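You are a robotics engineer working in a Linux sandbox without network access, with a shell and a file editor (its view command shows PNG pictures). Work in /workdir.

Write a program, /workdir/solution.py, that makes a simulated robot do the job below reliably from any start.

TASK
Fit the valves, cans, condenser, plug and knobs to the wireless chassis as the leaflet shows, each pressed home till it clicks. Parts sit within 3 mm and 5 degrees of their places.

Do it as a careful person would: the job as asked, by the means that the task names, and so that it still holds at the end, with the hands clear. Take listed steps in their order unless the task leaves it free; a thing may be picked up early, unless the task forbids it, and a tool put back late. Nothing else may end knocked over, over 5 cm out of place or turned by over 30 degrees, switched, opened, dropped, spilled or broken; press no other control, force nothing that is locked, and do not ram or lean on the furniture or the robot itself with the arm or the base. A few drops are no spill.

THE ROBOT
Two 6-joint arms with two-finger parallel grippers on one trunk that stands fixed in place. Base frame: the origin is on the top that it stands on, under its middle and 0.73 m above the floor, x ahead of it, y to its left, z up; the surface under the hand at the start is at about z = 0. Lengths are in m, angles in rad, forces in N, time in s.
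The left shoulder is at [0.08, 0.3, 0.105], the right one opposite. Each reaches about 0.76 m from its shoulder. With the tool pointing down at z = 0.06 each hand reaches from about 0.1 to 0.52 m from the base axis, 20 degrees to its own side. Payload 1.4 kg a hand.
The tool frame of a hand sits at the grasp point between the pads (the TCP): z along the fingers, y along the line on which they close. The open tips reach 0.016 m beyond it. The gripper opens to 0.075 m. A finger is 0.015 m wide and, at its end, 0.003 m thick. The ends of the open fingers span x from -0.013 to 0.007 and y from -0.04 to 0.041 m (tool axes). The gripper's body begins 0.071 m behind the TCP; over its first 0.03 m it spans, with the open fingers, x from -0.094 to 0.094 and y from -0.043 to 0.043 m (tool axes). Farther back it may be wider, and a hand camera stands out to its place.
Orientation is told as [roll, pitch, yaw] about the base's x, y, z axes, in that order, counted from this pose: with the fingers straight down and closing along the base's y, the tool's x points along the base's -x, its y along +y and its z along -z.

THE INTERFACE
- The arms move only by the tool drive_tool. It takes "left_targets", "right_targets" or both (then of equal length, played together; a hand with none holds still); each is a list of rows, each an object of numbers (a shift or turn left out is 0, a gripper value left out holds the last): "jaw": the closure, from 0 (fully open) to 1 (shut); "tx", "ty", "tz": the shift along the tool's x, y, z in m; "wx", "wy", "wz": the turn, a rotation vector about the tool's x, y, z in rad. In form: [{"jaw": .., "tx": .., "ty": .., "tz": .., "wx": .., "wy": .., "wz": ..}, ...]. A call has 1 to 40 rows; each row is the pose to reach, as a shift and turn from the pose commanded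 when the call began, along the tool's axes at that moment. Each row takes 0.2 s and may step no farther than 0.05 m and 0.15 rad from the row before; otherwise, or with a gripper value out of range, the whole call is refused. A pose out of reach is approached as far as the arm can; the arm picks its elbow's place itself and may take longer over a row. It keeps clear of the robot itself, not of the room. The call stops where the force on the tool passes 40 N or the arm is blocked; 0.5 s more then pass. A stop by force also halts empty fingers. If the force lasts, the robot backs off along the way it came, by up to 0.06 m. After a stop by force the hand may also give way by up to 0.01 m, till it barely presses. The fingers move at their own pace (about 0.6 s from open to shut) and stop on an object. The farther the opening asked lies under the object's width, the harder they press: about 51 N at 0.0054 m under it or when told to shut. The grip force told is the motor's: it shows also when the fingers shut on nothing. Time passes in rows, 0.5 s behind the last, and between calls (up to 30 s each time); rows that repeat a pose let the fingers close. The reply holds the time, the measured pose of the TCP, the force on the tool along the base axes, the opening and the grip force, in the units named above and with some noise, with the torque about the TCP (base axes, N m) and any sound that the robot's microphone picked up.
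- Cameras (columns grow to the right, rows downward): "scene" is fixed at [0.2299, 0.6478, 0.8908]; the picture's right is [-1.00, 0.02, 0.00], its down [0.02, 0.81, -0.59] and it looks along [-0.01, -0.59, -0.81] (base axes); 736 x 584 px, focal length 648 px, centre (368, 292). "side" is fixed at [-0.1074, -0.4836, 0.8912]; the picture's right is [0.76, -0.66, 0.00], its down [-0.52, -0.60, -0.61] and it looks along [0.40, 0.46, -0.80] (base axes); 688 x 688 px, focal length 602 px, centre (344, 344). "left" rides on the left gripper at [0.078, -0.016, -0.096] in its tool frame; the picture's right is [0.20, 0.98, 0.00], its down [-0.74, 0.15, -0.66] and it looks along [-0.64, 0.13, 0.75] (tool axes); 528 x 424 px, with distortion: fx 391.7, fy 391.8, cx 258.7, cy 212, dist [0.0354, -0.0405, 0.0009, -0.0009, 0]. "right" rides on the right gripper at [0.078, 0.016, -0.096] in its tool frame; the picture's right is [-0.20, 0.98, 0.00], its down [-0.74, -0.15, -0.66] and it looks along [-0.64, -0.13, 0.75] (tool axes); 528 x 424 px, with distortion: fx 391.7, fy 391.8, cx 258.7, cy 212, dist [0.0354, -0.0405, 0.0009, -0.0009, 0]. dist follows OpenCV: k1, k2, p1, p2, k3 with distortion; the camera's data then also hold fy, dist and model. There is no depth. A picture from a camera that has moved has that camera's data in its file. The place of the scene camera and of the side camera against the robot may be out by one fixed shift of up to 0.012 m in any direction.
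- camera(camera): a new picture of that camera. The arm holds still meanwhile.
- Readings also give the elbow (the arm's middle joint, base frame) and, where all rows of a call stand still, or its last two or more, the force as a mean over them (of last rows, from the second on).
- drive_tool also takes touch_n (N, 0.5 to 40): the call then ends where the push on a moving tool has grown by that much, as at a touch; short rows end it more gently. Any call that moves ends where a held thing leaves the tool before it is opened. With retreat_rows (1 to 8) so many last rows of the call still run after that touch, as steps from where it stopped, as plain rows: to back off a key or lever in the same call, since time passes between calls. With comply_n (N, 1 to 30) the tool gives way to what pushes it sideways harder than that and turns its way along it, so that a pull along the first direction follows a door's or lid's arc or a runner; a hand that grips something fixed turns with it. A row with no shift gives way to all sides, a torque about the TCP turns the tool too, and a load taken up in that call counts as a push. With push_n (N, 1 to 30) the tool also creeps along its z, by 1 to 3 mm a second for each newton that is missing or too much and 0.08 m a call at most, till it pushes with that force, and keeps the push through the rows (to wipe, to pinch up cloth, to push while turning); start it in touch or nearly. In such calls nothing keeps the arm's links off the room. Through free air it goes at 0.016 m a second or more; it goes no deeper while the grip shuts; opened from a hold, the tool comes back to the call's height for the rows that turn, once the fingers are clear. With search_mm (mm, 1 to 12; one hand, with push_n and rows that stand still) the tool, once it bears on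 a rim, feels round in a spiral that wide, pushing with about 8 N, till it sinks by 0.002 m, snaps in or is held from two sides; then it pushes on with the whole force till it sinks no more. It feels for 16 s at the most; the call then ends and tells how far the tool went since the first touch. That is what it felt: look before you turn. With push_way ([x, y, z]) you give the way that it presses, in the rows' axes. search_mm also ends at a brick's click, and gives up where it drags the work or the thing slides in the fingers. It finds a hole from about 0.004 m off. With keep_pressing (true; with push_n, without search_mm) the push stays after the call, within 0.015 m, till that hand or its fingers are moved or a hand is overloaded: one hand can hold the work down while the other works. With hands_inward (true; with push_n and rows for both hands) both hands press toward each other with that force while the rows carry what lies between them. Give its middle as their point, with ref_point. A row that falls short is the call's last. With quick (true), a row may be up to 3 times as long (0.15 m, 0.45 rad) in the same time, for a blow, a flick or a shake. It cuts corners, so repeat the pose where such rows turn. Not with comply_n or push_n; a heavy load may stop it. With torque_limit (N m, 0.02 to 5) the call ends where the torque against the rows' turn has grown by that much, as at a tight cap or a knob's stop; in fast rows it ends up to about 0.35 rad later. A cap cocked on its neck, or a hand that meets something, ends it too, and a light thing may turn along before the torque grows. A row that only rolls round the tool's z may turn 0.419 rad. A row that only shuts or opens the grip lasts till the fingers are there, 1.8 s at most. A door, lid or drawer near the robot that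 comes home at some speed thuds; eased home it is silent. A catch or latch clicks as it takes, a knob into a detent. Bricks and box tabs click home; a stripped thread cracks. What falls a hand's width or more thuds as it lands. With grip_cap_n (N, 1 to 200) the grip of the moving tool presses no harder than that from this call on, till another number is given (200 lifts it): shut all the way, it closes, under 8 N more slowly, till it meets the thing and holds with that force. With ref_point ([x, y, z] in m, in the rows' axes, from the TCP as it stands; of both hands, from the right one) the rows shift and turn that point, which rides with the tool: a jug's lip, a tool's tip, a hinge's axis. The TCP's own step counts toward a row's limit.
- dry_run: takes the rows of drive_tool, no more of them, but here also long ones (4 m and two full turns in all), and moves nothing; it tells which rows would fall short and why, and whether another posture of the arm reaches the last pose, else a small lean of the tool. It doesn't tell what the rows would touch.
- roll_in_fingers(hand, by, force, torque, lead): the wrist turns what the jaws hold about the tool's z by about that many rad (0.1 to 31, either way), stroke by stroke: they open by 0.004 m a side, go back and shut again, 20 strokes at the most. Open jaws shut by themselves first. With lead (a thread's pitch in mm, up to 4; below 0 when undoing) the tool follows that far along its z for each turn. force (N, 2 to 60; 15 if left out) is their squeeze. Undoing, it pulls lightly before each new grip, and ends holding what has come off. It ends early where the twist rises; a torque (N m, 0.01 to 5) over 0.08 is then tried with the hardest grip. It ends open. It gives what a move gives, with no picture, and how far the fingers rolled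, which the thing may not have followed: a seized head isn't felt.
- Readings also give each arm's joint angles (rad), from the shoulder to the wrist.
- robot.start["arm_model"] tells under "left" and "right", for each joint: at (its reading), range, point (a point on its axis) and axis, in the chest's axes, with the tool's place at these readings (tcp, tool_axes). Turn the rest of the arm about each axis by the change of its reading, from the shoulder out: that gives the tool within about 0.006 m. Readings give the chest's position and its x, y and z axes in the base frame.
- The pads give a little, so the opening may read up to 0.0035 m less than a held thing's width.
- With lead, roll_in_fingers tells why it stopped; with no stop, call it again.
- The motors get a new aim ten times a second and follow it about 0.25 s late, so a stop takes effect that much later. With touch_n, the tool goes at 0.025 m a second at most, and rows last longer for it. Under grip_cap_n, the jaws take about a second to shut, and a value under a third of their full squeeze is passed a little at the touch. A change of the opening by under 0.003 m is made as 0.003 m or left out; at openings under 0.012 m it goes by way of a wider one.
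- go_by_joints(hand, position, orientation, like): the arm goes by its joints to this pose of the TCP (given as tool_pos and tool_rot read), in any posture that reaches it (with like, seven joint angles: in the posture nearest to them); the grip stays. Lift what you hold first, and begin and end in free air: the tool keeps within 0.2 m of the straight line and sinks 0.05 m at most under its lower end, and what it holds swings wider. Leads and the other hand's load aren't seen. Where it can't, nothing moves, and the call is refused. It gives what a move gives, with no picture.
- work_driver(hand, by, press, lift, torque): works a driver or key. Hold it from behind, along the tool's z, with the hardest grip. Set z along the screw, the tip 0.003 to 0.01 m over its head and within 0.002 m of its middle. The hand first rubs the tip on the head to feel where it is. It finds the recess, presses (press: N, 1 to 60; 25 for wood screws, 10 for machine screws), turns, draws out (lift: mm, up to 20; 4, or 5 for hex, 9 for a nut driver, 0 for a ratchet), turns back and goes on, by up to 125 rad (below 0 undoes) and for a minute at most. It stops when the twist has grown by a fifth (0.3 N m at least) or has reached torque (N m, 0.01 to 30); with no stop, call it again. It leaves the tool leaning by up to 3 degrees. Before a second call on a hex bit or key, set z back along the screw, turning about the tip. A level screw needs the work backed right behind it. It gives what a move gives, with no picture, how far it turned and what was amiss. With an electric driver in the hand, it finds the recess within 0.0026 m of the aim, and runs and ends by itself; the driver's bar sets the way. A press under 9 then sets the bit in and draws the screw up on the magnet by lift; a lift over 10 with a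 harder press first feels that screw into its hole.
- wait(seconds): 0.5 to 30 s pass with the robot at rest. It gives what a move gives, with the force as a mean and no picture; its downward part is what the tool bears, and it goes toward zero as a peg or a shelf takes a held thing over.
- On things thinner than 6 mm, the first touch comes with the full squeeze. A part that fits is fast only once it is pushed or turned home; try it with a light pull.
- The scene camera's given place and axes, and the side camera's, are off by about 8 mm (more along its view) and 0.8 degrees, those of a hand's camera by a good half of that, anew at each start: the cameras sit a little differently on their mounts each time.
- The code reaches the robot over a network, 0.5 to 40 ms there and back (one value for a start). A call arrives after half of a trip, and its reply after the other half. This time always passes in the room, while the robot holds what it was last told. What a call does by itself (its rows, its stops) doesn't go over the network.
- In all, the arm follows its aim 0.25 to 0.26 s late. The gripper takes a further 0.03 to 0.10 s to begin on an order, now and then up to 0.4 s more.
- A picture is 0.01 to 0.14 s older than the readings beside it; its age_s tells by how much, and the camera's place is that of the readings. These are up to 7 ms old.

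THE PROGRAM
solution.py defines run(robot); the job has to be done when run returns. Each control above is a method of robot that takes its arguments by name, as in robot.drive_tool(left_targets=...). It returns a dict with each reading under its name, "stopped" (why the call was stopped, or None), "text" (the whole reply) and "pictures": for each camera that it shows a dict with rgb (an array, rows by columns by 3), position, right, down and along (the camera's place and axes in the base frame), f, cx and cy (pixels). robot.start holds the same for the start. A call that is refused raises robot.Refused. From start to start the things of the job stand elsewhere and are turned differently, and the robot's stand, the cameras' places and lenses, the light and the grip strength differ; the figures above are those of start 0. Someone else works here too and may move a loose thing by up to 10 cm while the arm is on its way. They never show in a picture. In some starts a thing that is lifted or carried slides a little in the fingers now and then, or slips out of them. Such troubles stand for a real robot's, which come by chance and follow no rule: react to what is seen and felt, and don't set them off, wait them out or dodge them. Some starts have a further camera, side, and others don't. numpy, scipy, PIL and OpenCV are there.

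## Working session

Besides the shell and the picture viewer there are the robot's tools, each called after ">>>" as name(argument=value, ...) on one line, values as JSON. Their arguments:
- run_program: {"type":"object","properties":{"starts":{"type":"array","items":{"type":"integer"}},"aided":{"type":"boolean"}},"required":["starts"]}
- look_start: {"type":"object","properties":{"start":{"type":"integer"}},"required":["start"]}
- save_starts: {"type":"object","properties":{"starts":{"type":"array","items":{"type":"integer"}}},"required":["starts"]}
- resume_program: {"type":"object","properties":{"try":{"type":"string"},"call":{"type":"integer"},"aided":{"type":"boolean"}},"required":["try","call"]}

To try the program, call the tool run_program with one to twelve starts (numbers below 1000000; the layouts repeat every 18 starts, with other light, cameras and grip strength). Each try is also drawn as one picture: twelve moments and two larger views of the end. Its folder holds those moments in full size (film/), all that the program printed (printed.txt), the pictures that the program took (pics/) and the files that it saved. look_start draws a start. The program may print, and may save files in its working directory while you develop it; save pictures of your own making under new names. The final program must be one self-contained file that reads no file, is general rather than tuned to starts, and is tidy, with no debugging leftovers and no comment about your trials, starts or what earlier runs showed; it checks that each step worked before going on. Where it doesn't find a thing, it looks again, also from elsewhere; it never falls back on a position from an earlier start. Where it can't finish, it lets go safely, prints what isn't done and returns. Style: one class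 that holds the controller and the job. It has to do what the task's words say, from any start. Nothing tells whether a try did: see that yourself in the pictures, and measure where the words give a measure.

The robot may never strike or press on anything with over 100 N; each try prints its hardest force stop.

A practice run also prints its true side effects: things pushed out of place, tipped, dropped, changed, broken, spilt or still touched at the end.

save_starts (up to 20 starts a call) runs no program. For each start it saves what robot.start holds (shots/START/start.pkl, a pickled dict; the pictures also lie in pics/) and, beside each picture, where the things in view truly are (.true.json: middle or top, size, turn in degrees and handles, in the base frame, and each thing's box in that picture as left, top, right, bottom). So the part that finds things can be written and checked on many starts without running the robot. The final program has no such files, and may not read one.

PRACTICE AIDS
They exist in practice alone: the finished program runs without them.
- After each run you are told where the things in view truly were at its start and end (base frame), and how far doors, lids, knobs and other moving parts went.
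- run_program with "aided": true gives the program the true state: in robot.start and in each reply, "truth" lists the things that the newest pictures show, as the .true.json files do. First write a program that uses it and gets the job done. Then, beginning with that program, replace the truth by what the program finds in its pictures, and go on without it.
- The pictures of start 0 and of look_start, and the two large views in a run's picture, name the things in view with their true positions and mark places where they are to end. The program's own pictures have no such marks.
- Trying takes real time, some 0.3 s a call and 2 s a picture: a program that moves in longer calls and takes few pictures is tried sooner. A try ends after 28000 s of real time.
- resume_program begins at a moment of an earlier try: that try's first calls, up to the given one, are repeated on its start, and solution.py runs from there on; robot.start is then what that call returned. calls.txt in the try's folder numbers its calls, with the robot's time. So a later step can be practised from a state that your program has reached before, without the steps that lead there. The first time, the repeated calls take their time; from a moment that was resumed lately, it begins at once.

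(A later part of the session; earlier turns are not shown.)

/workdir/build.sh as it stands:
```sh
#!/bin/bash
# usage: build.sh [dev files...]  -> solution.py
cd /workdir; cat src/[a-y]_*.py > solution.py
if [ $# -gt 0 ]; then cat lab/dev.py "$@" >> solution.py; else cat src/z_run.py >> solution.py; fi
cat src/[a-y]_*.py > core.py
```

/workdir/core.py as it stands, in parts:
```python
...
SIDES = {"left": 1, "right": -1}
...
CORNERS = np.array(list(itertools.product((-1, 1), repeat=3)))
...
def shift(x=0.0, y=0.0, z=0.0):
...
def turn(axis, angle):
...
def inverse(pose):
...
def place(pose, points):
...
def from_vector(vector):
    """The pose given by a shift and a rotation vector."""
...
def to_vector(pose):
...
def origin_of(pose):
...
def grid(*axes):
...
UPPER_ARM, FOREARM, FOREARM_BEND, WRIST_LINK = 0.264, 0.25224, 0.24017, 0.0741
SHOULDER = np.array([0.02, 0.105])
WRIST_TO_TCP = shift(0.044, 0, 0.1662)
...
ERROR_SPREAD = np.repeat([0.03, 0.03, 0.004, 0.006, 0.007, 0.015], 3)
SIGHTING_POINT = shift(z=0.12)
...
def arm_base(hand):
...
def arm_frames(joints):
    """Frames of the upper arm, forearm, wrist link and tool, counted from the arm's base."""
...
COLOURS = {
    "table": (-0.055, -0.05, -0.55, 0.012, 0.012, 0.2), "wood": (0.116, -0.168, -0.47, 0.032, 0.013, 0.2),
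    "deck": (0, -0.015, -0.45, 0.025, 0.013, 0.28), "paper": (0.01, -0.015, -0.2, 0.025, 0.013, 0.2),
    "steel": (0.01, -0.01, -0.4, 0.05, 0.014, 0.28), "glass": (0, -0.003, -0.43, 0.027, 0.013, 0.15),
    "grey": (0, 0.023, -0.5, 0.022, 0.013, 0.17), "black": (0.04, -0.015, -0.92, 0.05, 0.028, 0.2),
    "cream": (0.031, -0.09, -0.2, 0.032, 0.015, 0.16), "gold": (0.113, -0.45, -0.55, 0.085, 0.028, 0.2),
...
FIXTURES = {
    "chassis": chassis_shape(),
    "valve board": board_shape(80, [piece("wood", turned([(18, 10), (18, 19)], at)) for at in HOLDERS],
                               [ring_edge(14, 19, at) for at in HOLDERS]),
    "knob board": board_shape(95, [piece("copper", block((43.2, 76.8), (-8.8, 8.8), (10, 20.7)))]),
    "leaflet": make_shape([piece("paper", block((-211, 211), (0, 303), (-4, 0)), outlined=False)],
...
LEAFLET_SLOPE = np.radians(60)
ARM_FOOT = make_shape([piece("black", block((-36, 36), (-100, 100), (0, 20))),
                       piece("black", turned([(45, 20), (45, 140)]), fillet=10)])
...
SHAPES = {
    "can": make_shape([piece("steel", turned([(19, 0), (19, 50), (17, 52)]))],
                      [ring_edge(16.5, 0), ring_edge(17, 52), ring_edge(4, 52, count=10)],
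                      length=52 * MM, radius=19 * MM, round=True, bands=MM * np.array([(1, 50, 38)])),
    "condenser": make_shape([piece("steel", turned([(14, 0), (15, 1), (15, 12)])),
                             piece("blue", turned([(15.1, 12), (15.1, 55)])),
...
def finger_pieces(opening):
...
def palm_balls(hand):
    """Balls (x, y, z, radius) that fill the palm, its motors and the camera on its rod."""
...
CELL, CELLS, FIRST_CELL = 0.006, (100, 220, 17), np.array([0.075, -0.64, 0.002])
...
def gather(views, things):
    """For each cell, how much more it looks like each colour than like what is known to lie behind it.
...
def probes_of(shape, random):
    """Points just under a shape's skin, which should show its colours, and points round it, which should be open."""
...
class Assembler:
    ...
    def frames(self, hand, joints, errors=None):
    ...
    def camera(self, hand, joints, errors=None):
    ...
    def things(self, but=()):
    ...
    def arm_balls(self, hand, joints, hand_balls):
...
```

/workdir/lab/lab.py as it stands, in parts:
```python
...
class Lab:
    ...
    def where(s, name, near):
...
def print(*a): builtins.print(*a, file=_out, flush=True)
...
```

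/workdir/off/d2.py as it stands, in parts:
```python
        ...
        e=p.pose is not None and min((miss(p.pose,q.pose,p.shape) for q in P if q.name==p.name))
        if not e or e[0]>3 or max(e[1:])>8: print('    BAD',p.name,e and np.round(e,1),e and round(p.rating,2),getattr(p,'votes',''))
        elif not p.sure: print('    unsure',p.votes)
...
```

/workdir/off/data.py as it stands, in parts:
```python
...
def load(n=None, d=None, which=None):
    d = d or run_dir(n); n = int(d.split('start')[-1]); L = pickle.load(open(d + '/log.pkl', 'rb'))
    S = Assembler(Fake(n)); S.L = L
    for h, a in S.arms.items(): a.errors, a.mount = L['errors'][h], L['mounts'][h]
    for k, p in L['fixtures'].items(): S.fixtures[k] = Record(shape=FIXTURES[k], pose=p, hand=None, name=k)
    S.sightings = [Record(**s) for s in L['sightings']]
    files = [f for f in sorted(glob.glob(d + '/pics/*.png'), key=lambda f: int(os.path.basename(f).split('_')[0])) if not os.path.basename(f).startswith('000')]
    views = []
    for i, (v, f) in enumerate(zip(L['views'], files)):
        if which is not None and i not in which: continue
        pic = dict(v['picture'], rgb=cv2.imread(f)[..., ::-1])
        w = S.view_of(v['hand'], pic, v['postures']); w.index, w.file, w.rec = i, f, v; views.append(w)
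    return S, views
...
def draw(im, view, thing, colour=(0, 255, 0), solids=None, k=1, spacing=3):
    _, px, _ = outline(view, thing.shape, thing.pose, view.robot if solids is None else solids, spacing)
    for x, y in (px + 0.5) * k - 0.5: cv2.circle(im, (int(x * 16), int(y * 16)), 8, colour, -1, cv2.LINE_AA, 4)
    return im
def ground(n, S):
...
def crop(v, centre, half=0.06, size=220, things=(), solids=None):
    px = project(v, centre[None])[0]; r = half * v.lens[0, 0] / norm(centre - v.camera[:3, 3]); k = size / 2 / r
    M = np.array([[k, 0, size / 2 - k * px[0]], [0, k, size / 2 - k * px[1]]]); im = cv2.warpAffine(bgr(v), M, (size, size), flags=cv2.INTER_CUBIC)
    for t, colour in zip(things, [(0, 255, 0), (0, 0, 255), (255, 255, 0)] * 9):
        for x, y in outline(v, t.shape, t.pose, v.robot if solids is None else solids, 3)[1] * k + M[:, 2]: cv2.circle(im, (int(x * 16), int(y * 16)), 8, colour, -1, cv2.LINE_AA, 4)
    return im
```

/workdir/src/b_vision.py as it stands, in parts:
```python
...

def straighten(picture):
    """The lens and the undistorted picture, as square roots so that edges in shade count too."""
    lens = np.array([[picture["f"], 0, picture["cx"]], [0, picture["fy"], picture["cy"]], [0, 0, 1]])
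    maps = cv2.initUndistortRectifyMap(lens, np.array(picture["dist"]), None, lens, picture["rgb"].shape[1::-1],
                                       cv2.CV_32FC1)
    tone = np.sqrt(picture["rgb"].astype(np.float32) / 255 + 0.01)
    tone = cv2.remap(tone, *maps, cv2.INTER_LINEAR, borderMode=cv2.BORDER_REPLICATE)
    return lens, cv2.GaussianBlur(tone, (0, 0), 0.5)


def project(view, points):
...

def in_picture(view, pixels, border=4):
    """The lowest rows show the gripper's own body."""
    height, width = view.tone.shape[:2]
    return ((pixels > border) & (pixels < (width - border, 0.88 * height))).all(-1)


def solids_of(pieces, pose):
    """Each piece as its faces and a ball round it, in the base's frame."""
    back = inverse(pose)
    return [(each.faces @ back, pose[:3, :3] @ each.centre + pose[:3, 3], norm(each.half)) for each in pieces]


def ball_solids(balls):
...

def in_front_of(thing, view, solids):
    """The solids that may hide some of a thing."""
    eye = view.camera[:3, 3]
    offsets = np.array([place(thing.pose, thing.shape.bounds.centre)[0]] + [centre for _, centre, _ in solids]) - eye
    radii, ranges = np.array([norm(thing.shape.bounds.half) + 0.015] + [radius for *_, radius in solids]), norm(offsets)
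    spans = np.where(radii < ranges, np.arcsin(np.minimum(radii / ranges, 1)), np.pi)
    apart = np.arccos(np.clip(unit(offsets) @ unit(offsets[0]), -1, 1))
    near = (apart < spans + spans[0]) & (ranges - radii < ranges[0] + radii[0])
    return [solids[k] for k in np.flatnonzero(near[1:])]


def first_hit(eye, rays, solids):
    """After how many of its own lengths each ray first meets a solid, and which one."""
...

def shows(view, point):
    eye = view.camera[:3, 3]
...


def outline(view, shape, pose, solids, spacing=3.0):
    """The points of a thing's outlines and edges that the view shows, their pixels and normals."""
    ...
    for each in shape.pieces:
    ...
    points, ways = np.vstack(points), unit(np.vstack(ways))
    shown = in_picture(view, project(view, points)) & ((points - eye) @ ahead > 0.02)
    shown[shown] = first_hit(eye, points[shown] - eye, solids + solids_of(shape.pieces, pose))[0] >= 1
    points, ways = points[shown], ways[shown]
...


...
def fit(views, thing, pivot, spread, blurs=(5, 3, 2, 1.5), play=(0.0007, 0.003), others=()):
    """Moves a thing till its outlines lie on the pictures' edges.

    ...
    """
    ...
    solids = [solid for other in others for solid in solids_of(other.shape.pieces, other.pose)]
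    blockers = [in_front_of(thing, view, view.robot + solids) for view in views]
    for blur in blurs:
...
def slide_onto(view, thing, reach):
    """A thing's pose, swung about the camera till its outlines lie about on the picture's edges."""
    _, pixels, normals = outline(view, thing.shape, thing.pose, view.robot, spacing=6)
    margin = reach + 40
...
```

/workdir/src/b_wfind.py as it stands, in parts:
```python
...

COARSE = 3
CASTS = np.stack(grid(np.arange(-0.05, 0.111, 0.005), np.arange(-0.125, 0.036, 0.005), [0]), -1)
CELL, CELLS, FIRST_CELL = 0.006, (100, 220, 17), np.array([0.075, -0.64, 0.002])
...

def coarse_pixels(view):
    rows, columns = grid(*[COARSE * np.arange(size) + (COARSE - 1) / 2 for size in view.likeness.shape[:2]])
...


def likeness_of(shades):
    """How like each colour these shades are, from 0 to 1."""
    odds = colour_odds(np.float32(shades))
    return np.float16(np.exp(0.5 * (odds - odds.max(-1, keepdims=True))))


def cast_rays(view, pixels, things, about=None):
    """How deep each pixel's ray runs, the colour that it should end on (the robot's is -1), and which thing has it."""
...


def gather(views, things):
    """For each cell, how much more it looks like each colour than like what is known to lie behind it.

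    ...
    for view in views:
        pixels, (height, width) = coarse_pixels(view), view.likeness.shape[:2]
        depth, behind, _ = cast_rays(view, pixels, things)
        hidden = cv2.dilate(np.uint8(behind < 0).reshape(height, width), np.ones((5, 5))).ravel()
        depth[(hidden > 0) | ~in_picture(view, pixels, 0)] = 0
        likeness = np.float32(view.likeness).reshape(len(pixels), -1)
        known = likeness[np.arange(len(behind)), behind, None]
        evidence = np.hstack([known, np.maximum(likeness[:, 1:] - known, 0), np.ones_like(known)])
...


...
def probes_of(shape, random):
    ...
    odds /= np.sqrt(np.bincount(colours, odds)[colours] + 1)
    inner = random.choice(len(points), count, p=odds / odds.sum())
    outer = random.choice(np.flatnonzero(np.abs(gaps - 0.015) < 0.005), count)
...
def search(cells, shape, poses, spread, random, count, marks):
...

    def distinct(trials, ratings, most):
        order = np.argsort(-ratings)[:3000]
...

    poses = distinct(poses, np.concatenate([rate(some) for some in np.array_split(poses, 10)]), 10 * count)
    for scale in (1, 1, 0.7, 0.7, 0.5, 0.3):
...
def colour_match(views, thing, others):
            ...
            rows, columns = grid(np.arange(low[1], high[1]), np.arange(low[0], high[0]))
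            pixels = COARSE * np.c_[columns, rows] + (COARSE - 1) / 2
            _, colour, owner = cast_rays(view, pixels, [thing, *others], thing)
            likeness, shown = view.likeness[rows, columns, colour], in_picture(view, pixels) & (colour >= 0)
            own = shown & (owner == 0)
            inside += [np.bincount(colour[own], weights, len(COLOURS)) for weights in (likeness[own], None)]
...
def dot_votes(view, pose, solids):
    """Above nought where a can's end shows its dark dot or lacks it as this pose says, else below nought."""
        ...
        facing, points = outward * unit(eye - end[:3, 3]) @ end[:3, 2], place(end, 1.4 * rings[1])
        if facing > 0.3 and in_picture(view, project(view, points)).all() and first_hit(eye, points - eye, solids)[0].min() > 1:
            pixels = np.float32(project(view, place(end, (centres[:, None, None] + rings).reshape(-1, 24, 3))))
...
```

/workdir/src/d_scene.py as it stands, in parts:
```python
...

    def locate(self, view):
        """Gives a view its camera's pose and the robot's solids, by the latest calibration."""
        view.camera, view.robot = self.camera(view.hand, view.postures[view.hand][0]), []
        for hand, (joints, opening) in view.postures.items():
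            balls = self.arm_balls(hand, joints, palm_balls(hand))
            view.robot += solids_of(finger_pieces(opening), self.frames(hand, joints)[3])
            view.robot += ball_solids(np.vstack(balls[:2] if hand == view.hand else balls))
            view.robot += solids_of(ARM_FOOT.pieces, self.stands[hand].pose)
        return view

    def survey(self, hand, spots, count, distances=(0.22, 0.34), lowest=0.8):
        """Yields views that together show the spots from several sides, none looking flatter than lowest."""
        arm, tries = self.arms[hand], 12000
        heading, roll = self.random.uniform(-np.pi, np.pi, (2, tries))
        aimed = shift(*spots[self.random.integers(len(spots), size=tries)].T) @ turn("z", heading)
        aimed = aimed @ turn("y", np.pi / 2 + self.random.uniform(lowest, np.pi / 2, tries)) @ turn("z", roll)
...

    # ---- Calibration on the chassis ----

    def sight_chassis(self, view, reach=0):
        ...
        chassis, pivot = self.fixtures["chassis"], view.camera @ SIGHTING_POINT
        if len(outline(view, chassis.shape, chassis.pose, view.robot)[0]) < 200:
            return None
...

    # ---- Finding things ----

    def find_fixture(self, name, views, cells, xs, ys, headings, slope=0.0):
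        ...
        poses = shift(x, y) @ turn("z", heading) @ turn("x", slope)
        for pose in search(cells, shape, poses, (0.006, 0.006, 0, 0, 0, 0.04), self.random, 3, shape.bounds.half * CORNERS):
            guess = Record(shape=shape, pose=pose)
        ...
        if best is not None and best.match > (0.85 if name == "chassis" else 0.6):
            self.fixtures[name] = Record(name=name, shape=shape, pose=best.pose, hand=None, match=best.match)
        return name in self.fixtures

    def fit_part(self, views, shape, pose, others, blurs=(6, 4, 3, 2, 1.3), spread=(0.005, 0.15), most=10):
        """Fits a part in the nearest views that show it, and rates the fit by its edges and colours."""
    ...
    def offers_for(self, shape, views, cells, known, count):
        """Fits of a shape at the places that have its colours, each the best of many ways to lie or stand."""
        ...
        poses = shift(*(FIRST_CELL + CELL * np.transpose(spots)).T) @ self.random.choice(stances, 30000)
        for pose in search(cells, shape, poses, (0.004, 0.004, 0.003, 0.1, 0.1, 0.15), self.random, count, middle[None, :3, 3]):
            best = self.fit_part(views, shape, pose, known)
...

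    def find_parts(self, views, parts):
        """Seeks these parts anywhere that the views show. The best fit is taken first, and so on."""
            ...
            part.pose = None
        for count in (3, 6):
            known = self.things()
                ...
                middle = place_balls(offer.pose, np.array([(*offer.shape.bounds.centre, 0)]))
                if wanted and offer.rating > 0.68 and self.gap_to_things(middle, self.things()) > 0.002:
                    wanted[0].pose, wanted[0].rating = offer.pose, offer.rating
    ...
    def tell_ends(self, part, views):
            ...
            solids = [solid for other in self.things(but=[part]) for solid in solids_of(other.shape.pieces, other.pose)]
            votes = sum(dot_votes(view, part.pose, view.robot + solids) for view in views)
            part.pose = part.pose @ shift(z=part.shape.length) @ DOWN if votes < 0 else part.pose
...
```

```bash
cd /workdir; cat tmp/A.txt tmp/B.txt
```

```text
0 2 0.69
    BAD can False False 
    BAD can False False 
    BAD plug False False 
    BAD brown knob [674.1  78.6   0. ] 0.7 
    BAD brown knob [698.7  95.5   0. ] 0.73 
    84 s
1 1 None
    BAD can [64.9 84.6  0. ] 0.69 2.194380313123867
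    BAD can [298.9 174.1   0. ] 0.68 -2.477078996154839
    BAD plug [141.8 112.8  83.9] 0.72 
    BAD brown knob [806.5  82.3   0. ] 0.75 
    BAD brown knob [689.1  69.4   0. ] 0.71 
    74 s
2 1 None
    BAD can [149.8  34.1   0. ] 0.78 0.0
    BAD can [305.2  88.4   0. ] 0.71 -2.9805492468404338
    BAD brown knob [685.8 163.7   0. ] 0.71 
    BAD brown knob [655.7 131.    0. ] 0.7 
    71 s
3 2 0.67
    BAD can [ 87.7 116.1   0. ] 0.72 0.3155724871886049
    BAD gold valve [640.9  67.6   0. ] 0.68 
    BAD grey valve [233.   90.8   0. ] 0.7 
    BAD plug [424.3 114.7  44.4] 0.71 
    BAD brown knob [714.  103.7   0. ] 0.7 
    BAD brown knob [656.8 167.5   0. ] 0.69 
    74 s
4 1 None
    BAD can False False 
    BAD plug [413.8  99.3  15.5] 0.69 
    BAD brown knob [650.7 112.9   0. ] 0.69 
    BAD cream knob False False 
    BAD brown knob [701.9  87.8   0. ] 0.69 
    82 s
5 2 0.71
    BAD can [273.1 107.3   0. ] 0.69 5.683198240636834
    BAD can [322.1  46.3   0. ] 0.71 -0.366992666065201
    BAD brown knob [648.4 121.9   0. ] 0.73 
    BAD brown knob [746.8  74.9   0. ] 0.69 
    78 s
6 2 0.7
    BAD slim glass valve [274.5  77.1   0. ] 0.69 
    BAD plug [256.3 120.3  52.3] 0.73 
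    BAD brown knob [604.5 116.5   0. ] 0.73 
    71 s
9 2 0.73
    BAD can [ 10.7 169.1   0. ] 0.73 0.0
    BAD can False False 
    BAD plug [ 3.3 28.6  5.3] 0.86 
    BAD brown knob [666.3  85.5   0. ] 0.74 
    BAD brown knob [620.9 173.6   0. ] 0.73 
    99 s
10 2 None
    BAD can [375.6  63.8   0. ] 0.7 0.35755280104167997
    BAD gold valve [772.9 173.7   0. ] 0.69 
    BAD brown knob [664.8  87.5   0. ] 0.73 
    BAD brown knob [624.5  97.    0. ] 0.71 
    56 s
11 2 0.65
    BAD can [249.2  83.8   0. ] 0.69 1.280507169182836
    BAD can False False 
    BAD plug [325.4 152.2  35.7] 0.68 
    BAD brown knob [767.5  69.1   0. ] 0.69 
    BAD brown knob [722.4  70.4   0. ] 0.68 
    103 s
12 1 None
    BAD can [458.8  76.    0. ] 0.71 -3.33617454760582
    BAD plug False False 
    BAD brown knob [693.  169.1   0. ] 0.79 
    BAD cream knob False False 
    BAD brown knob [702.1 165.2   0. ] 0.76 
    83 s
13 1 0.61
    BAD can [504.9 112.9   0. ] 0.79 -3.452276714654414
    BAD plug [324.   78.3  46.6] 0.73 
    BAD brown knob [703.  166.3   0. ] 0.73 
    BAD brown knob [806.1 147.    0. ] 0.73 
    80 s
14 2 0.68
    BAD can False False 
    BAD can False False 
    BAD brown knob [612.2 132.9   0. ] 0.76 
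    BAD brown knob [629.7  89.5   0. ] 0.71 
    111 s
```

```bash
cd /workdir/off; pkill -f d2.py; cat > d3.py <<'E'
from data import *
n=int(sys.argv[1]); S,V=load(n); P=ground(n,S)
S.fixtures['leaflet']=Record(shape=FIXTURES['leaflet'],pose=shift(0.499,-0.02,0.005)@turn('z',np.radians(-93))@turn('x',LEAFLET_SLOPE),hand=None)
C=gather(V,S.things())
for p in P:
    f=S.fit_part(V,p.shape,p.pose,S.things()); pts,col=probes_of(p.shape,S.random)
    idx=np.clip(np.int32((place(p.pose,pts)-FIRST_CELL)/CELL+.5),0,np.array(CELLS)-1); v=C.colours[(*idx.T,col)]*(place(p.pose,pts)[:,2]>0)
    print(p.name,np.round([f.match,f.colour,f.around,f.count,f.rating,v[col>0].mean(),v[col==0].mean()],2),p.pose[:3,3])
for name in ('can','brown knob'):
    sh=SHAPES[name]
    for f in S.offers_for(sh,V,C,S.things(),6):
        pts,col=probes_of(sh,S.random); idx=np.clip(np.int32((place(f.pose,pts)-FIRST_CELL)/CELL+.5),0,np.array(CELLS)-1); v=C.colours[(*idx.T,col)]*(place(f.pose,pts)[:,2]>0)
        print('  ',name,np.round([f.match,f.colour,f.around,f.count,f.rating,v[col>0].mean(),v[col==0].mean()],2),f.pose[:3,3])
E
python3 d3.py 2
```

```text
red valve [  0.98   0.86   0.8  579.     0.93   0.76   0.48] [0.2479 0.3238 0.0258]
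gold valve [  0.97   0.78   0.84 648.     0.9    0.53   0.54] [0.4287 0.2304 0.0102]
grey valve [  0.98   0.82   0.71 392.     0.91   0.58   0.48] [0.4214 0.3135 0.0103]
slim glass valve [  0.99   0.91   0.93 905.     0.95   0.79   0.47] [0.3322 0.2116 0.0248]
fat glass valve [  0.96   0.9    0.7  792.     0.94   0.74   0.39] [0.3547 0.3756 0.0314]
can [  0.97   0.56   0.88 767.     0.82   0.47   0.39] [ 0.3544 -0.1644  0.0185]
can [  0.93   0.63   0.68 566.     0.82   0.44   0.38] [ 0.4062 -0.2773  0.0103]
condenser [  0.92   0.85   0.7  423.     0.89   0.61   0.37] [ 0.4077 -0.3034  0.0249]
brown knob [  0.93   0.85   0.93 400.     0.9    0.65   0.51] [ 0.2173 -0.2377  0.0074]
cream knob [  0.95   0.87   0.97 458.     0.91   0.57   0.58] [ 0.346  -0.2506  0.0107]
brown knob [  0.96   0.73   0.95 458.     0.87   0.55   0.43] [ 0.3109 -0.308   0.0101]
plug [  0.96   0.88   0.95 255.     0.91   0.65   0.52] [ 0.2744 -0.3415  0.0173]
   can [  0.92   0.63   0.68 564.     0.82   0.53   0.38] [ 0.4063 -0.2774  0.0104]
   can [  0.89   0.66   0.66 465.     0.81   0.49   0.4 ] [ 0.406  -0.2769  0.0615]
   can [  0.81   0.58   0.66 936.     0.75   0.52   0.36] [0.3458 0.3029 0.0369]
   can [  0.47   0.8    0.43 210.     0.6    0.46   0.32] [0.6241 0.2586 0.0159]
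   can [  0.6    0.57   0.5  502.     0.61   0.45   0.36] [ 0.4069 -0.2881  0.0272]
   can [  0.48   0.77   0.44 213.     0.59   0.41   0.32] [0.6133 0.2644 0.0245]
   brown knob [  0.69   0.87   0.28 200.     0.7    0.69   0.38] [0.3838 0.4203 0.0374]
   brown knob [  0.72   0.99   0.24 125.     0.72   0.77   0.15] [0.3381 0.5074 0.0392]
   brown knob [  0.74   0.95   0.19 163.     0.72   0.69   0.28] [0.3905 0.4257 0.0269]
   brown knob [  0.71   0.84   0.22 243.     0.68   0.32   0.1 ] [0.2882 0.4192 0.0018]
   brown knob [  0.69   0.9    0.25 169.     0.69   0.76   0.35] [0.3941 0.4193 0.0414]
   brown knob [  0.73   0.99   0.24 125.     0.72   0.84   0.15] [0.3385 0.5074 0.0391]
```

```bash
cd /workdir; python3 - <<'E'
s=open('src/b_wfind.py').read()
a=s.index('    inner = random.choice'); b=s.index('    def distinct')
s=s[:a]+'''    chosen = np.r_[random.choice(len(points), count, p=odds / odds.sum()),
                   random.choice(np.flatnonzero(np.abs(gaps - 0.015) < 0.005), count)]
    return points[chosen], colours[chosen]


def search(cells, shape, poses, spread, random, count, marks):
    """The best poses that these grow into by the cells' colours, with the shape's marks at distinct places."""
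    points, colours = probes_of(shape, random)
    padded, middle = np.pad(cells.colours, ((1, 1),) * 3 + ((0, 0),)).ravel(), shift(*shape.bounds.centre)
    strides, half = np.cumprod([len(COLOURS), CELLS[2] + 2, CELLS[1] + 2])[::-1], len(points) // 2

    def rate(trials):
        index = np.int32((place(np.float32(trials), np.float32(points)) - np.float32(FIRST_CELL - 1.5 * CELL)) / CELL)
        index = np.clip(index, 0, np.int32(CELLS) + 1) @ np.int32(strides)
        found = padded[index + colours]
        return (found[..., :half].mean(-1) - found[..., half:].mean(-1)) * (padded[index[..., half:]].mean(-1) + 0.05)

'''+s[b:]
s=s.replace("for some in np.array_split(poses, 10)]), 10 * count)","for some in np.array_split(poses, 10)]), 30 + 2 * count)")
open('src/b_wfind.py','w').write(s)
s=open('src/d_scene.py').read()
a=s.index('        for pose in search(cells, shape, poses, (0.004'); b=s.index('    def find_parts')
s=s[:a]+'''        poses = search(cells, shape, poses, (0.004, 0.004, 0.003, 0.1, 0.1, 0.15), self.random, 6 * count, middle[None, :3, 3])

        def best_of(guesses, most):
            rough = [self.fit_part(views, shape, guess, known, (6, 4, 2.5), (0.005, 0.25), 4) for guess in guesses]
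            return [self.fit_part(views, shape, each.pose, known) for each in sorted(rough, key=lambda each: -each.rating)[:most]]

        for first in best_of(poses, count):
            others = best_of(origin_of(first.pose @ middle) @ stances, 3) if first.rating > 0.55 else []
            yield max([first, *others], key=lambda each: each.rating)

'''+s[b:]
s=s.replace("for count in (3, 6):","for count, least in ((2, 0.8), (3, 0.76), (5, 0.74)):").replace("offer.rating > 0.68","offer.rating > least")
open('src/d_scene.py','w').write(s)
E
./build.sh lab/s1.py; cd off; export OMP_NUM_THREADS=1 OPENBLAS_NUM_THREADS=1; time (python3 d2.py 0 1 2 3 4 5 6 7 8 > ../tmp/A.txt 2>&1 & python3 d2.py 9 10 11 12 13 14 15 16 17 > ../tmp/B.txt 2>&1; wait); cat ../tmp/A.txt ../tmp/B.txt | tr '\n' ' ' | sed 's/ s /s\n/g'
```

```text
Still running in the background as job /tmp/bash_jobs.1000/f4dd43a857e3 (pid 3572).
```

```bash
cd /workdir; cat /tmp/bash_jobs.1000/f4dd43a857e3/rc 2>/dev/null; cat tmp/A.txt tmp/B.txt | tr '\n' ' ' | sed 's/ s /s\n/g'
```

```text
0
0 2 0.71     BAD can False False      86s
1 2 0.78     BAD slim glass valve [7.2 3.5 0. ] 0.84      73s
2 2 0.74     75s
3 2 0.76     90s
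4 2 0.74     66s
5 2 0.74     BAD can [237.2  88.2   0. ] 0.8 0.0     72s
6 2 0.8     BAD can [345.5 128.5   0. ] 0.88 0.0     BAD slim glass valve [5.9 2.5 0. ] 0.8      96s
7 2 0.68     77s
8 2 0.76     BAD red valve False False      84s
9 2 0.76     BAD can [813.4  93.4   0. ] 0.85 0.0     BAD plug [ 3.7 29.2  4.3] 0.86      92s
10 2 0.8     71s
11 2 0.63     80s
12 2 None     BAD brown knob [6.8 7.7 0. ] 0.81      BAD brown knob [5.4 4.7 0. ] 0.84      112s
13 2 None     BAD brown knob [  3.6 175.1   0. ] 0.79      74s
14 2 0.67     82s
15 2 0.74     BAD can [188.9 122.9   0. ] 0.79 0.0     100s
16 2 0.75     84s
17 2 0.65     102s
```

```bash
cd /workdir/off; export OMP_NUM_THREADS=1 OPENBLAS_NUM_THREADS=1; cat > d4.py <<'E'
from data import *
import cProfile,pstats
n=12; S,V=load(n); P=ground(n,S); G=S.fixtures; S.fixtures={'chassis':G['chassis']}; C=gather(V,S.things()); sh=FIXTURES['leaflet']
x,y,h=(S.random.uniform(*b,30000) for b in ((0.4,0.6),(-0.2,0.25),(-2.1,-1.05)))
for p in search(C,sh,shift(x,y)@turn('z',h)@turn('x',LEAFLET_SLOPE),(0.006,0.006,0,0,0,0.04),S.random,3,sh.bounds.half*CORNERS): print(p[:3,3],np.degrees(np.arctan2(p[1,0],p[0,0])))
S.fixtures=G; S.fixtures['leaflet']=Record(shape=sh,pose=shift(0.465,-0.011,0.005)@turn('z',np.radians(-91))@turn('x',LEAFLET_SLOPE),hand=None)
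pr=cProfile.Profile(); pr.runcall(S.find_parts,V,S.parts); pstats.Stats(pr).sort_stats('cumtime').print_stats(22)
E
python3 d4.py | cut -c1-150 | grep -v "^$"
```

```text
[ 0.5508 -0.1784  0.    ] -117.54750365039793
[0.4467 0.0276 0.    ] -100.47892757088678
[ 0.4533 -0.1999  0.    ] -93.61455475324243
         268692794 function calls (268667899 primitive calls) in 158.255 seconds
   Ordered by: cumulative time
   List reduced from 243 to 22 due to restriction <22>
   ncalls  tottime  percall  cumtime  percall filename:lineno(function)
        1    0.001    0.001  158.255  158.255 /workdir/core.py:1090(find_parts)
       46    0.156    0.003  155.781    3.387 /workdir/core.py:1073(offers_for)
       46    0.004    0.000  151.926    3.303 /workdir/core.py:1082(best_of)
      786    0.183    0.000  151.922    0.193 /workdir/core.py:1058(fit_part)
    24097    6.395    0.000  124.860    0.005 /workdir/core.py:445(shows)
  5240036    3.342    0.000   27.190    0.000 /workdir/core.py:91(norm)
      786    2.362    0.003   21.598    0.027 /workdir/core.py:490(fit)
  2568523    4.970    0.000   17.871    0.000 /workdir/core.py:95(unit)
  5710950    8.822    0.000    8.822    0.000 {method 'reduce' of 'numpy.ufunc' objects}
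    12310    1.207    0.000    8.169    0.001 /workdir/core.py:451(outline)
    23895    4.583    0.000    8.148    0.000 /workdir/core.py:429(first_hit)
    12310    2.982    0.000    5.624    0.000 /workdir/core.py:474(edges_across)
     3518    0.191    0.000    5.572    0.002 /workdir/core.py:583(cast_rays)
      786    0.306    0.000    5.042    0.006 /workdir/core.py:670(colour_match)
 53707051    4.537    0.000    4.537    0.000 {built-in method builtins.len}
       13    0.041    0.003    3.684    0.283 /workdir/core.py:640(search)
      208    1.760    0.008    3.369    0.016 /workdir/core.py:646(rate)
```

```bash
cd /workdir; python3 - <<'E'
s=open('src/b_vision.py').read()
a=s.index('def shows(view'); b=s.index('def outline(view')
s=s[:a]+'''def shows(view, points):
    """Whether points lie in the picture and before any of the robot."""
    pixels, depths = project(view, points), (points - view.camera[:3, 3]) @ view.camera[:3, 2]
    column, row = np.moveaxis(np.int32(np.clip(pixels / COARSE, 0, np.subtract(view.depth.shape[::-1], 1))), -1, 0)
    inside = ((pixels > 4) & (pixels < np.subtract(view.tone.shape[1::-1], 4))).all(-1)
    return inside & (depths > 0.02) & (depths < view.depth[row, column])


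'''+s[b:]
a=s.index('def in_picture'); b=s.index('def solids_of')
s=s[:a]+'''def rays_of(view, rows, columns):
    """The rays through coarse pixels, each as long as it takes to get a metre deeper."""
    pixels = COARSE * np.c_[columns, rows] + (COARSE - 1) / 2
    return np.c_[(pixels - view.lens[:2, 2]) / view.lens.diagonal()[:2], np.ones(len(rows))] @ view.camera[:3, :3].T


'''+s[b:]
s=s.replace('''def straighten(''','''COARSE = 3   # colours and depths are kept for squares of so many pixels


def straighten(''')
s=s.replace('''    shown = in_picture(view, project(view, points)) & ((points - eye) @ ahead > 0.02)
''','''    shown = shows(view, points)
''')
s=s.replace("def outline(view, shape, pose, solids, spacing=3.0):","def outline(view, shape, pose, solids=(), spacing=3.0):").replace("solids + solids_of(shape.pieces, pose))[0] >= 1","[*solids, *solids_of(shape.pieces, pose)])[0] >= 1")
s=s.replace("in_front_of(thing, view, view.robot + solids)","in_front_of(thing, view, solids)").replace("outline(view, thing.shape, thing.pose, view.robot, spacing=6)","outline(view, thing.shape, thing.pose, spacing=6)")
open('src/b_vision.py','w').write(s)

s=open('src/b_wfind.py').read()
s=s.replace("COARSE = 3\n","")
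a=s.index('def coarse_pixels'); b=s.index('def likeness_of')
s=s[:a]+s[b:]
s=s.replace("return np.float16(np.exp(0.5 * (odds - odds.max(-1, keepdims=True))))","return np.float16(np.minimum(1.3 * np.exp(0.5 * (odds - odds.max(-1, keepdims=True))), 1))")
a=s.index('def cast_rays'); b=s.index('def gather')
s=s[:a]+'''def cast_rays(view, rows, columns, things):
    """How deep each coarse pixel's ray runs, the colour that it should end on, and which thing has that.

    Where the robot is in the way, the depth is nought.
    """
    solids = [solid for thing in things for solid in solids_of(thing.shape.pieces, thing.pose)]
    owners = [(each.colour, index) for index, thing in enumerate(things) for each in thing.shape.pieces]
    depth, which = first_hit(view.camera[:3, 3], rays_of(view, rows, columns), solids)
    return np.where(view.depth[rows, columns] < depth, 0, depth), *np.array(owners + [(0, -1)])[which].T


'''+s[b:]
s=s.replace('''        pixels, (height, width) = coarse_pixels(view), view.likeness.shape[:2]
        depth, behind, _ = cast_rays(view, pixels, things)
        hidden = cv2.dilate(np.uint8(behind < 0).reshape(height, width), np.ones((5, 5))).ravel()
        depth[(hidden > 0) | ~in_picture(view, pixels, 0)] = 0
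        likeness = np.float32(view.likeness).reshape(len(pixels), -1)
''','''        height, width = view.depth.shape
        depth, behind, _ = cast_rays(view, *grid(np.arange(height), np.arange(width)), things)
        likeness = np.float32(view.likeness).reshape(len(depth), -1)
''')
s=s.replace('''            pixels = COARSE * np.c_[columns, rows] + (COARSE - 1) / 2
            _, colour, owner = cast_rays(view, pixels, [thing, *others], thing)
            likeness, shown = view.likeness[rows, columns, colour], in_picture(view, pixels) & (colour >= 0)
''','''            depth, colour, owner = cast_rays(view, rows, columns, [thing, *others])
            likeness, shown = view.likeness[rows, columns, colour], depth > 0
''')
s=s.replace("in_picture(view, project(view, points)).all() and","shows(view, points).all() and")
s=s.replace("return (found[..., :half].mean(-1) - found[..., half:].mean(-1)) * (padded[index[..., half:]].mean(-1) + 0.05)","return found[..., :half].mean(-1) * (0.6 + padded[index[..., half:]].mean(-1)) - 0.6 * found[..., half:].mean(-1)")
open('src/b_wfind.py','w').write(s)

s=open('src/d_scene.py').read()
a=s.index('    def locate'); b=s.index('    def survey')
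s=s[:a]+'''    def locate(self, view):
        """Gives a view its camera's pose and the depth of the robot in it, by the latest calibration."""
        view.camera, solids = self.camera(view.hand, view.postures[view.hand][0]), []
        for hand, (joints, opening) in view.postures.items():
            balls = self.arm_balls(hand, joints, palm_balls(hand))
            solids += solids_of(finger_pieces(opening), self.frames(hand, joints)[3])
            solids += ball_solids(np.vstack(balls[:2] if hand == view.hand else balls))
            solids += solids_of(ARM_FOOT.pieces, self.stands[hand].pose)
        height, width = view.likeness.shape[:2]
        depth = first_hit(view.camera[:3, 3], rays_of(view, *grid(np.arange(height), np.arange(width))), solids)[0]
        view.depth = cv2.erode(np.float32(depth).reshape(height, width), np.ones((3, 3)), borderType=cv2.BORDER_REPLICATE)
        view.depth[int(0.88 * height):] = 0   # the lowest rows show the gripper's own body
        return view

'''+s[b:]
s=s.replace("outline(view, chassis.shape, chassis.pose, view.robot)","outline(view, chassis.shape, chassis.pose)").replace("dot_votes(view, part.pose, view.robot + solids)","dot_votes(view, part.pose, solids)")
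s=s.replace('''            others = best_of(origin_of(first.pose @ middle) @ stances, 3) if first.rating > 0.55 else []
            yield max([first, *others], key=lambda each: each.rating)
''','''            if first.rating > 0.6:
                best = max([first, *best_of(origin_of(first.pose @ middle) @ stances, 3)], key=lambda each: each.rating)
                yield self.polish(views, best, known)

    def polish(self, views, found, others):
        """A fit may have caught on an edge beside the right one, so it is tried again from poses near by."""
        middle = shift(z=found.shape.length / 2)
        steps = [shift(z=0.007), shift(z=-0.007), *turn("x", [0.4, -0.4]), *turn("y", [0.4, -0.4]), np.eye(4)]
        steps = steps[:2] + steps[-1:] if found.shape.length > 0.04 else steps
        trials = [self.fit_part(views, found.shape, found.pose @ middle @ step @ inverse(middle), others, (4, 2.5, 1.7, 1.3))
                  for step in steps]
        return max([found, *trials], key=lambda each: each.rating)
''')
open('src/d_scene.py','w').write(s)
s=open('off/data.py').read()
s=s.replace("v.robot if solids is None else solids","solids or ()").replace("view.robot if solids is None else solids","solids or ()")
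open('off/data.py','w').write(s)
s=open('off/d2.py').read()
s=s.replace("getattr(p,'votes',''))","getattr(p,'votes',''),e and p.pose[:3,3].round(2))")
open('off/d2.py','w').write(s)
E
./build.sh lab/s1.py; cd off; export OMP_NUM_THREADS=1 OPENBLAS_NUM_THREADS=1; time (python3 d2.py 0 1 2 3 4 5 6 7 8 > ../tmp/A.txt 2>&1 & python3 d2.py 9 10 11 12 13 14 15 16 17 > ../tmp/B.txt 2>&1; wait); cat ../tmp/A.txt ../tmp/B.txt | tr '\n' ' ' | sed 's/ s /s\n/g'
```

```text
0 2 0.82     BAD can [134.  121.9   0. ] 0.81 0.0 [ 0.51 -0.09  0.05]     34s
1 2 0.89     BAD can [303.7 177.2   0. ] 0.81 -0.2089629046246244 [0.5  0.09 0.05]     BAD slim glass valve [7.  3.3 0. ] 0.87  [ 0.26  0.23 -0.  ]     35s
2 2 0.84     28s
3 2 0.84     30s
4 2 0.96     26s
5 2 0.75     27s
6 2 0.79     31s
7 2 0.81     31s
8 2 0.99     BAD plug [279.6  61.7  46. ] 0.77  [ 0.47 -0.55 -0.  ]     34s
9 2 1.0     BAD can [ 8.6 10.8  0. ] 0.78 -0.6332603606917642 [ 0.56 -0.42  0.02]     BAD plug [  6.2 102.    3.4] 0.87  [ 0.21 -0.38 -0.01]     35s
10 2 0.84     27s
11 2 1.0     25s
12 2 0.83     BAD can [450.9  68.1   0. ] 0.84 -0.4317156839387575 [0.49 0.2  0.  ]     BAD can [462.2 105.6   0. ] 0.86 0.0 [0.52 0.15 0.04]     BAD brown knob [692.5 128.1   0. ] 0.82  [0.28 0.36 0.01]     33s
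13 2 0.78     BAD brown knob [  3.6 177.6   0. ] 0.8  [ 0.23 -0.23  0.02]     29s
14 2 0.68     35s
15 2 0.76     BAD can [371.8 107.4   0. ] 0.81 2.2154185672415503 [0.51 0.11 0.04]     BAD condenser [ 7.6 15.9  0. ] 0.79  [ 0.51 -0.4   0.03]     34s
16 2 0.73     BAD can [318.8 120.7   0. ] 0.84 1.8806317842736204 [0.49 0.1  0.05]     31s
17 2 0.8     33s
real	5m1.903s
user	9m50.129s
sys	0m2.019s
```

```bash
cd /workdir
python3 - <<'E'
s=open('src/d_scene.py').read()
a=s.index('    # ---- Calibration on the chassis'); b=s.index('    # ---- Finding things')
s=s[:a]+'''    # ---- Calibration on the chassis and the boards ----

    def sight(self, view, name, reach=0):
        """Fits a fixture in a view, seeking it that many pixels off, and keeps where the camera was against it."""
        fixture, pivot = self.fixtures[name], view.camera @ SIGHTING_POINT
        if len(outline(view, fixture.shape, fixture.pose)[0]) < 100:
            return None
        guess = Record(shape=fixture.shape, pose=slide_onto(view, fixture, reach) if reach else fixture.pose)
        found = fit([view], guess, pivot, np.repeat((0.01, 0.04) if reach else (0.004, 0.015), 3), (5, 4, 3, 2, 1.5),
                    play=(0.0004, 0.002), others=self.things(but=[fixture]) + [arm.part for arm in self.arms.values() if arm.part])
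        if found.match < 0.75 or found.count < 80:
            return None
        self.sightings.append(Record(hand=view.hand, name=name, joints=view.postures[view.hand][0],
                                     seen=inverse(found.pose) @ pivot,
                                     weight=np.linalg.cholesky(found.information + 1e-3 * np.eye(6)).T))
        return found

    def calibrate(self):
        """Finds the arms' errors and the fixtures' places that best explain all sightings."""
        names = list(dict.fromkeys(each.name for each in self.sightings))
        poses, groups = np.array([self.fixtures[name].pose for name in names]), []
        for index, hand in enumerate(SIDES):
            rows = [(names.index(each.name), each.joints, each.seen, each.weight) for each in self.sightings if each.hand == hand]
            groups += [(hand, slice(18 * index, 18 * index + 18), *map(np.array, zip(*rows)))] if rows else []

        def moved(values):
            x, y, heading = values[36:].reshape(-1, 3).T
            return poses @ shift(x, y) @ turn("z", heading)

        def misfits(values):
            result = [values[:36] / np.tile(ERROR_SPREAD, 2), values[36:] / 0.1]
            for hand, errors, which, joints, seen, weight in groups:
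                miss = inverse(moved(values)[which] @ seen) @ self.camera(hand, joints, values[errors]) @ SIGHTING_POINT
                result.append((weight @ to_vector(miss)[..., None]).ravel())
            return np.concatenate(result)

        start = np.r_[self.arms["left"].errors, self.arms["right"].errors, np.zeros(3 * len(names))]
        values = least_squares(misfits, start, loss="soft_l1", f_scale=2.5, x_scale=0.01, max_nfev=30).x
        self.arms["left"].errors, self.arms["right"].errors = values[:18], values[18:36]
        for name, pose in zip(names, moved(values)):
            self.fixtures[name].pose = pose

'''+s[b:]
s=s.replace("self.random, 3, shape.bounds.half * CORNERS):","self.random, 3, shape.bounds.half * CORNERS, 0):").replace("self.random, 6 * count, middle[None, :3, 3])","self.random, 6 * count, middle[None, :3, 3], 1.6)")
s=s.replace('''            self.fixtures[name] = Record(name=name, shape=shape, pose=best.pose, hand=None, match=best.match)
''','''            heading = np.arctan2(best.pose[1, 0], best.pose[0, 0])
            pose = best.pose if slope else shift(*best.pose[:2, 3]) @ turn("z", heading)
            self.fixtures[name] = Record(name=name, shape=shape, pose=pose, hand=None, match=best.match)
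''')
open('src/d_scene.py','w').write(s)
s=open('src/b_wfind.py').read()
s=s.replace("def search(cells, shape, poses, spread, random, count, marks):","def search(cells, shape, poses, spread, random, count, marks, openness):")
s=s.replace("return found[..., :half].mean(-1) * (0.6 + padded[index[..., half:]].mean(-1)) - 0.6 * found[..., half:].mean(-1)","return found[..., :half].mean(-1) * (1 + openness * padded[index[..., half:]].mean(-1)) - 0.7 * found[..., half:].mean(-1)")
open('src/b_wfind.py','w').write(s)
s=open('off/data.py').read()
s=s.replace("S.sightings = [Record(**s) for s in L['sightings']]","S.sightings = [Record(**{'name': 'chassis', **s}) for s in L['sightings']]")
open('off/data.py','w').write(s)
E
./build.sh lab/s1.py; cd off; cat > c1.py <<'E'
from data import *
for n in map(int,sys.argv[1:]):
    S,V=load(n); P=ground(n,S); S.parts=P
    for k in ('valve board','knob board'):
        p=S.fixtures[k].pose; S.fixtures[k].pose=shift(*p[:2,3])@turn('z',np.arctan2(p[1,0],p[0,0]))
    for it in range(2):
        S.sightings=[]
        for v in V:
            for k in S.fixtures: S.sight(v,k)
        S.calibrate()
        for v in V: S.locate(v)
        for p in P: p.pose=S.fit_part(V,p.shape,p.pose,S.things(but=[p])).pose
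    print(n,[sum(s.name==k for s in S.sightings) for k in S.fixtures],S.arms['left'].errors[:6].round(3),flush=True)
    pickle.dump(dict(s=[vars(s) for s in S.sightings],e={h:a.errors for h,a in S.arms.items()},m={h:a.mount for h,a in S.arms.items()},f={k:f.pose for k,f in S.fixtures.items()},p=[(p.name,p.pose,1) for p in P]),open(f'/workdir/tmp/cal{n}.pkl','wb'))
E
export OMP_NUM_THREADS=1 OPENBLAS_NUM_THREADS=1; time (python3 c1.py 0 1 2 3 4 5 6 7 8 > ../tmp/A.txt 2>&1 & python3 c1.py 9 10 11 12 13 14 15 16 17 > ../tmp/B.txt 2>&1; wait); head -4 ../tmp/A.txt
cat > c2.py <<'E'
from data import *
D=[pickle.load(open(f'/workdir/tmp/cal{n}.pkl','rb')) for n in range(18)]
# linearised model comparison, leave-one-view-out
def frames(h,q,e,mount):
    # e: 6 offsets, 6 mount, 6 base, 4 sag, 5 scale, 4 lengths, 6 axis tilts
    up,fo,wr,tl=arm_frames(q); sh=up[...,:3,3]; el=fo[...,:3,3]; w=(fo@shift(z=FOREARM))[...,:3,3]; g=(tl@shift(-.03,0,-.1))[...,:3,3]; r=lambda p:np.hypot(p[...,0],p[...,1])
    q=q+e[:6]; q[...,1]+=e[18]*(r(g)+.6*r(el)-.032)/.4; q[...,2]+=e[19]*(r(g)-r(el))/.25; q[...,3]+=e[20]*(r(g)-r(w))/.1
    q[...,4]+=e[21]*np.sin(q[...,4])
    q=q+e[22:28]*(q-[0,0,1.7,1.2,0,0])
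    s,sd,elb,pi,ya,ro=np.moveaxis(q,-1,0)
    up=turn('z',s)@shift(SHOULDER[0],0,SHOULDER[1])@turn('x',e[32]+e[38]*r(g)/.4*0)@turn('y',sd); fo=up@shift(z=UPPER_ARM+e[28])@turn('x',e[33])@turn('z',e[34])@turn('y',elb-FOREARM_BEND)
    wr=fo@shift(z=FOREARM+e[29])@turn('x',e[35])@turn('z',e[36])@turn('y',pi+FOREARM_BEND)@shift(e[31],0,WRIST_LINK+e[30])@turn('z',e[37]); tl=wr@turn('x',-ya)@turn('y',e[38])@turn('z',ro)@WRIST_TO_TCP
    return arm_base(h)@from_vector(e[12:18])@tl@mount@from_vector(e[6:12])@SIGHTING_POINT
N=39; sysm=[]
for d in D:
    names=list(d['f']); rows=[]
    for hi,h in enumerate(SIDES):
        ss=[s for s in d['s'] if s['hand']==h]; q=np.array([s['joints'] for s in ss]); e0=np.r_[d['e'][h],np.zeros(N-18)]
        seen=np.array([s['seen'] for s in ss]); F=np.array([d['f'][s['name']] for s in ss]); W=np.array([s['weight'] for s in ss])
        f=lambda e,M=np.eye(4): to_vector(inverse(F@M@seen)@frames(h,q.copy(),e,d['m'][h]))
        r0=f(e0); J=np.stack([(f(e0+1e-5*np.eye(N)[k])-r0)/1e-5 for k in range(N)],-1); JF=np.stack([(f(e0,M)-r0)/1e-5 for M in (shift(1e-5),shift(0,1e-5),turn('z',1e-5))],-1)
        for s,r,j,jf,w in zip(ss,r0,J,JF,W):
            A=np.zeros((6,2*N+9)); A[:,hi*N:hi*N+N]=j; k=names.index(s['name']); A[:,2*N+3*k:2*N+3*k+3]=jf; rows.append((A,r-j@e0,w,(h,tuple(s['joints'])),s['name']))
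    sysm.append(rows)
def test(label,spread,mean=np.zeros(N)):
    E=[];res=[];chi=[]
    for rows in sysm:
        P=np.diag(1/np.r_[spread,spread,[.1]*9]**2); x0=np.r_[mean,mean,np.zeros(9)]; rw=np.ones(len(rows))
        for it in range(3):
            H=[k*(w@A).T@(w@A) for k,(A,r,w,*_) in zip(rw,rows)]; g=[-k*(w@A).T@(w@r) for k,(A,r,w,*_) in zip(rw,rows)]; x=np.linalg.solve(P+sum(H),P@x0+sum(g))
            rw=np.array([1/np.sqrt(1+((w@(r+A@x))**2).sum()/12) for A,r,w,*_ in rows])
        E+=[x[:N],x[N:2*N]]
        for i,(A,r,w,key,name) in enumerate(rows):
            o=[j for j,t in enumerate(rows) if t[3]!=key]; y=np.linalg.solve(P+sum(H[j] for j in o),P@x0+sum(g[j] for j in o)); chi.append(((w@(r+A@y))**2).sum())
            if name=='chassis' and np.linalg.eigvalsh(w.T@w)[0]>1e5: res.append(r+A@y)
    print(label,'chi med/mean',np.median(chi).round(1),np.minimum(chi,60).mean().round(1),(1.48*np.median(np.abs(res),0)*1000).round(2)); return np.array(E)
base=np.r_[ERROR_SPREAD,np.full(N-18,1e-6)]
E=test('base',base); print((E.mean(0)[:18]*1000).round(1),(E.std(0)[:18]*1000).round(1),sep='\n')
for label,sl,v in (('sag',slice(18,22),.02),('scale',slice(22,28),.01),('len',slice(28,32),.003),('axes',slice(32,39),.005)):
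    s=base.copy(); s[sl]=v; E=test(label,s); print('    ',(E.mean(0)[sl]*1000).round(1),(E.std(0)[sl]*1000).round(1))
s=np.r_[ERROR_SPREAD,[.02]*4,[.01]*6,[.003]*4,[.005]*7]; E=test('all',s); print((E.mean(0)*1000).round(1),(E.std(0)*1000).round(1),sep='\n')
E
python3 c2.py
```

```text
0 [26, 15, 7] [-0.02   0.013 -0.007 -0.016  0.021 -0.001]
1 [24, 14, 7] [ 0.021  0.004 -0.012  0.053 -0.021 -0.043]
2 [26, 17, 5] [-0.02  -0.    -0.    -0.01   0.041  0.038]
3 [27, 18, 6] [ 0.018  0.001  0.003  0.056 -0.035 -0.02 ]
base chi med/mean 7.3 10.8 [0.54 0.54 0.55 3.39 3.36 3.54]
[ -2.9   4.5  -0.2   1.8 -10.8   6.1   0.2   0.3  -1.3  -2.4  -0.5  -0.2   0.   -0.   -2.3   1.2 -10.7  -0.7]
[12.4  6.4  8.8 41.1 21.7 34.8  2.5  2.5  4.9  4.8  3.6  2.8  2.2  2.1  2.2  5.9  6.1  3.1]
sag chi med/mean 7.1 10.2 [0.61 0.58 0.55 3.39 3.4  3.5 ]
     [ 3.6  2.5  3.9 -5.8] [2.6 1.9 2.9 3.1]
scale chi med/mean 6.7 9.2 [0.56 0.61 0.54 3.56 3.47 3.09]
     [-0.6  3.1 -1.7 -7.7 -5.4 -1.5] [1.6 2.5 2.5 3.3 2.2 1. ]
len chi med/mean 7.8 10.9 [0.66 0.58 0.52 3.23 2.88 3.78]
     [-0.8 -0.6 -1.1  0.8] [0.9 0.8 1.2 0.8]
axes chi med/mean 7.8 11.3 [0.63 0.55 0.54 3.47 3.01 3.95]
     [ 0.4  0.5  0.5  0.2 -0.5 -0.4  2.3] [2.7 1.7 2.7 2.4 3.7 3.  2.5]
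all chi med/mean 7.0 9.9 [0.67 0.65 0.62 3.24 2.94 3.3 ]
[ -2.7   8.   -2.6   2.4  -9.7   6.5   0.2  -0.2  -0.7  -1.4  -0.5  -0.2   0.   -0.   -1.9   0.9 -13.3  -0.7  -0.7   1.4   2.8  -8.4  -0.7   3.6   1.1  -2.9   1.6  -1.5  -0.4  -0.1  -0.6   0.5   0.2   0.2  -0.1   0.5
  -0.9  -0.7  -0.1]
[12.9  6.7  8.8 36.  22.5 35.   2.5  2.5  4.9  4.7  3.6  2.9  2.2  1.8  1.7  3.7  6.3  3.2  5.4  2.1  4.4  4.2  1.8  4.8  3.9  5.3  3.1  1.   0.8  1.1  1.2  0.8  2.3  1.6  2.5  2.7  3.5  2.9  2.5]
real	1m13.464s
user	2m22.163s
sys	0m1.932s
```

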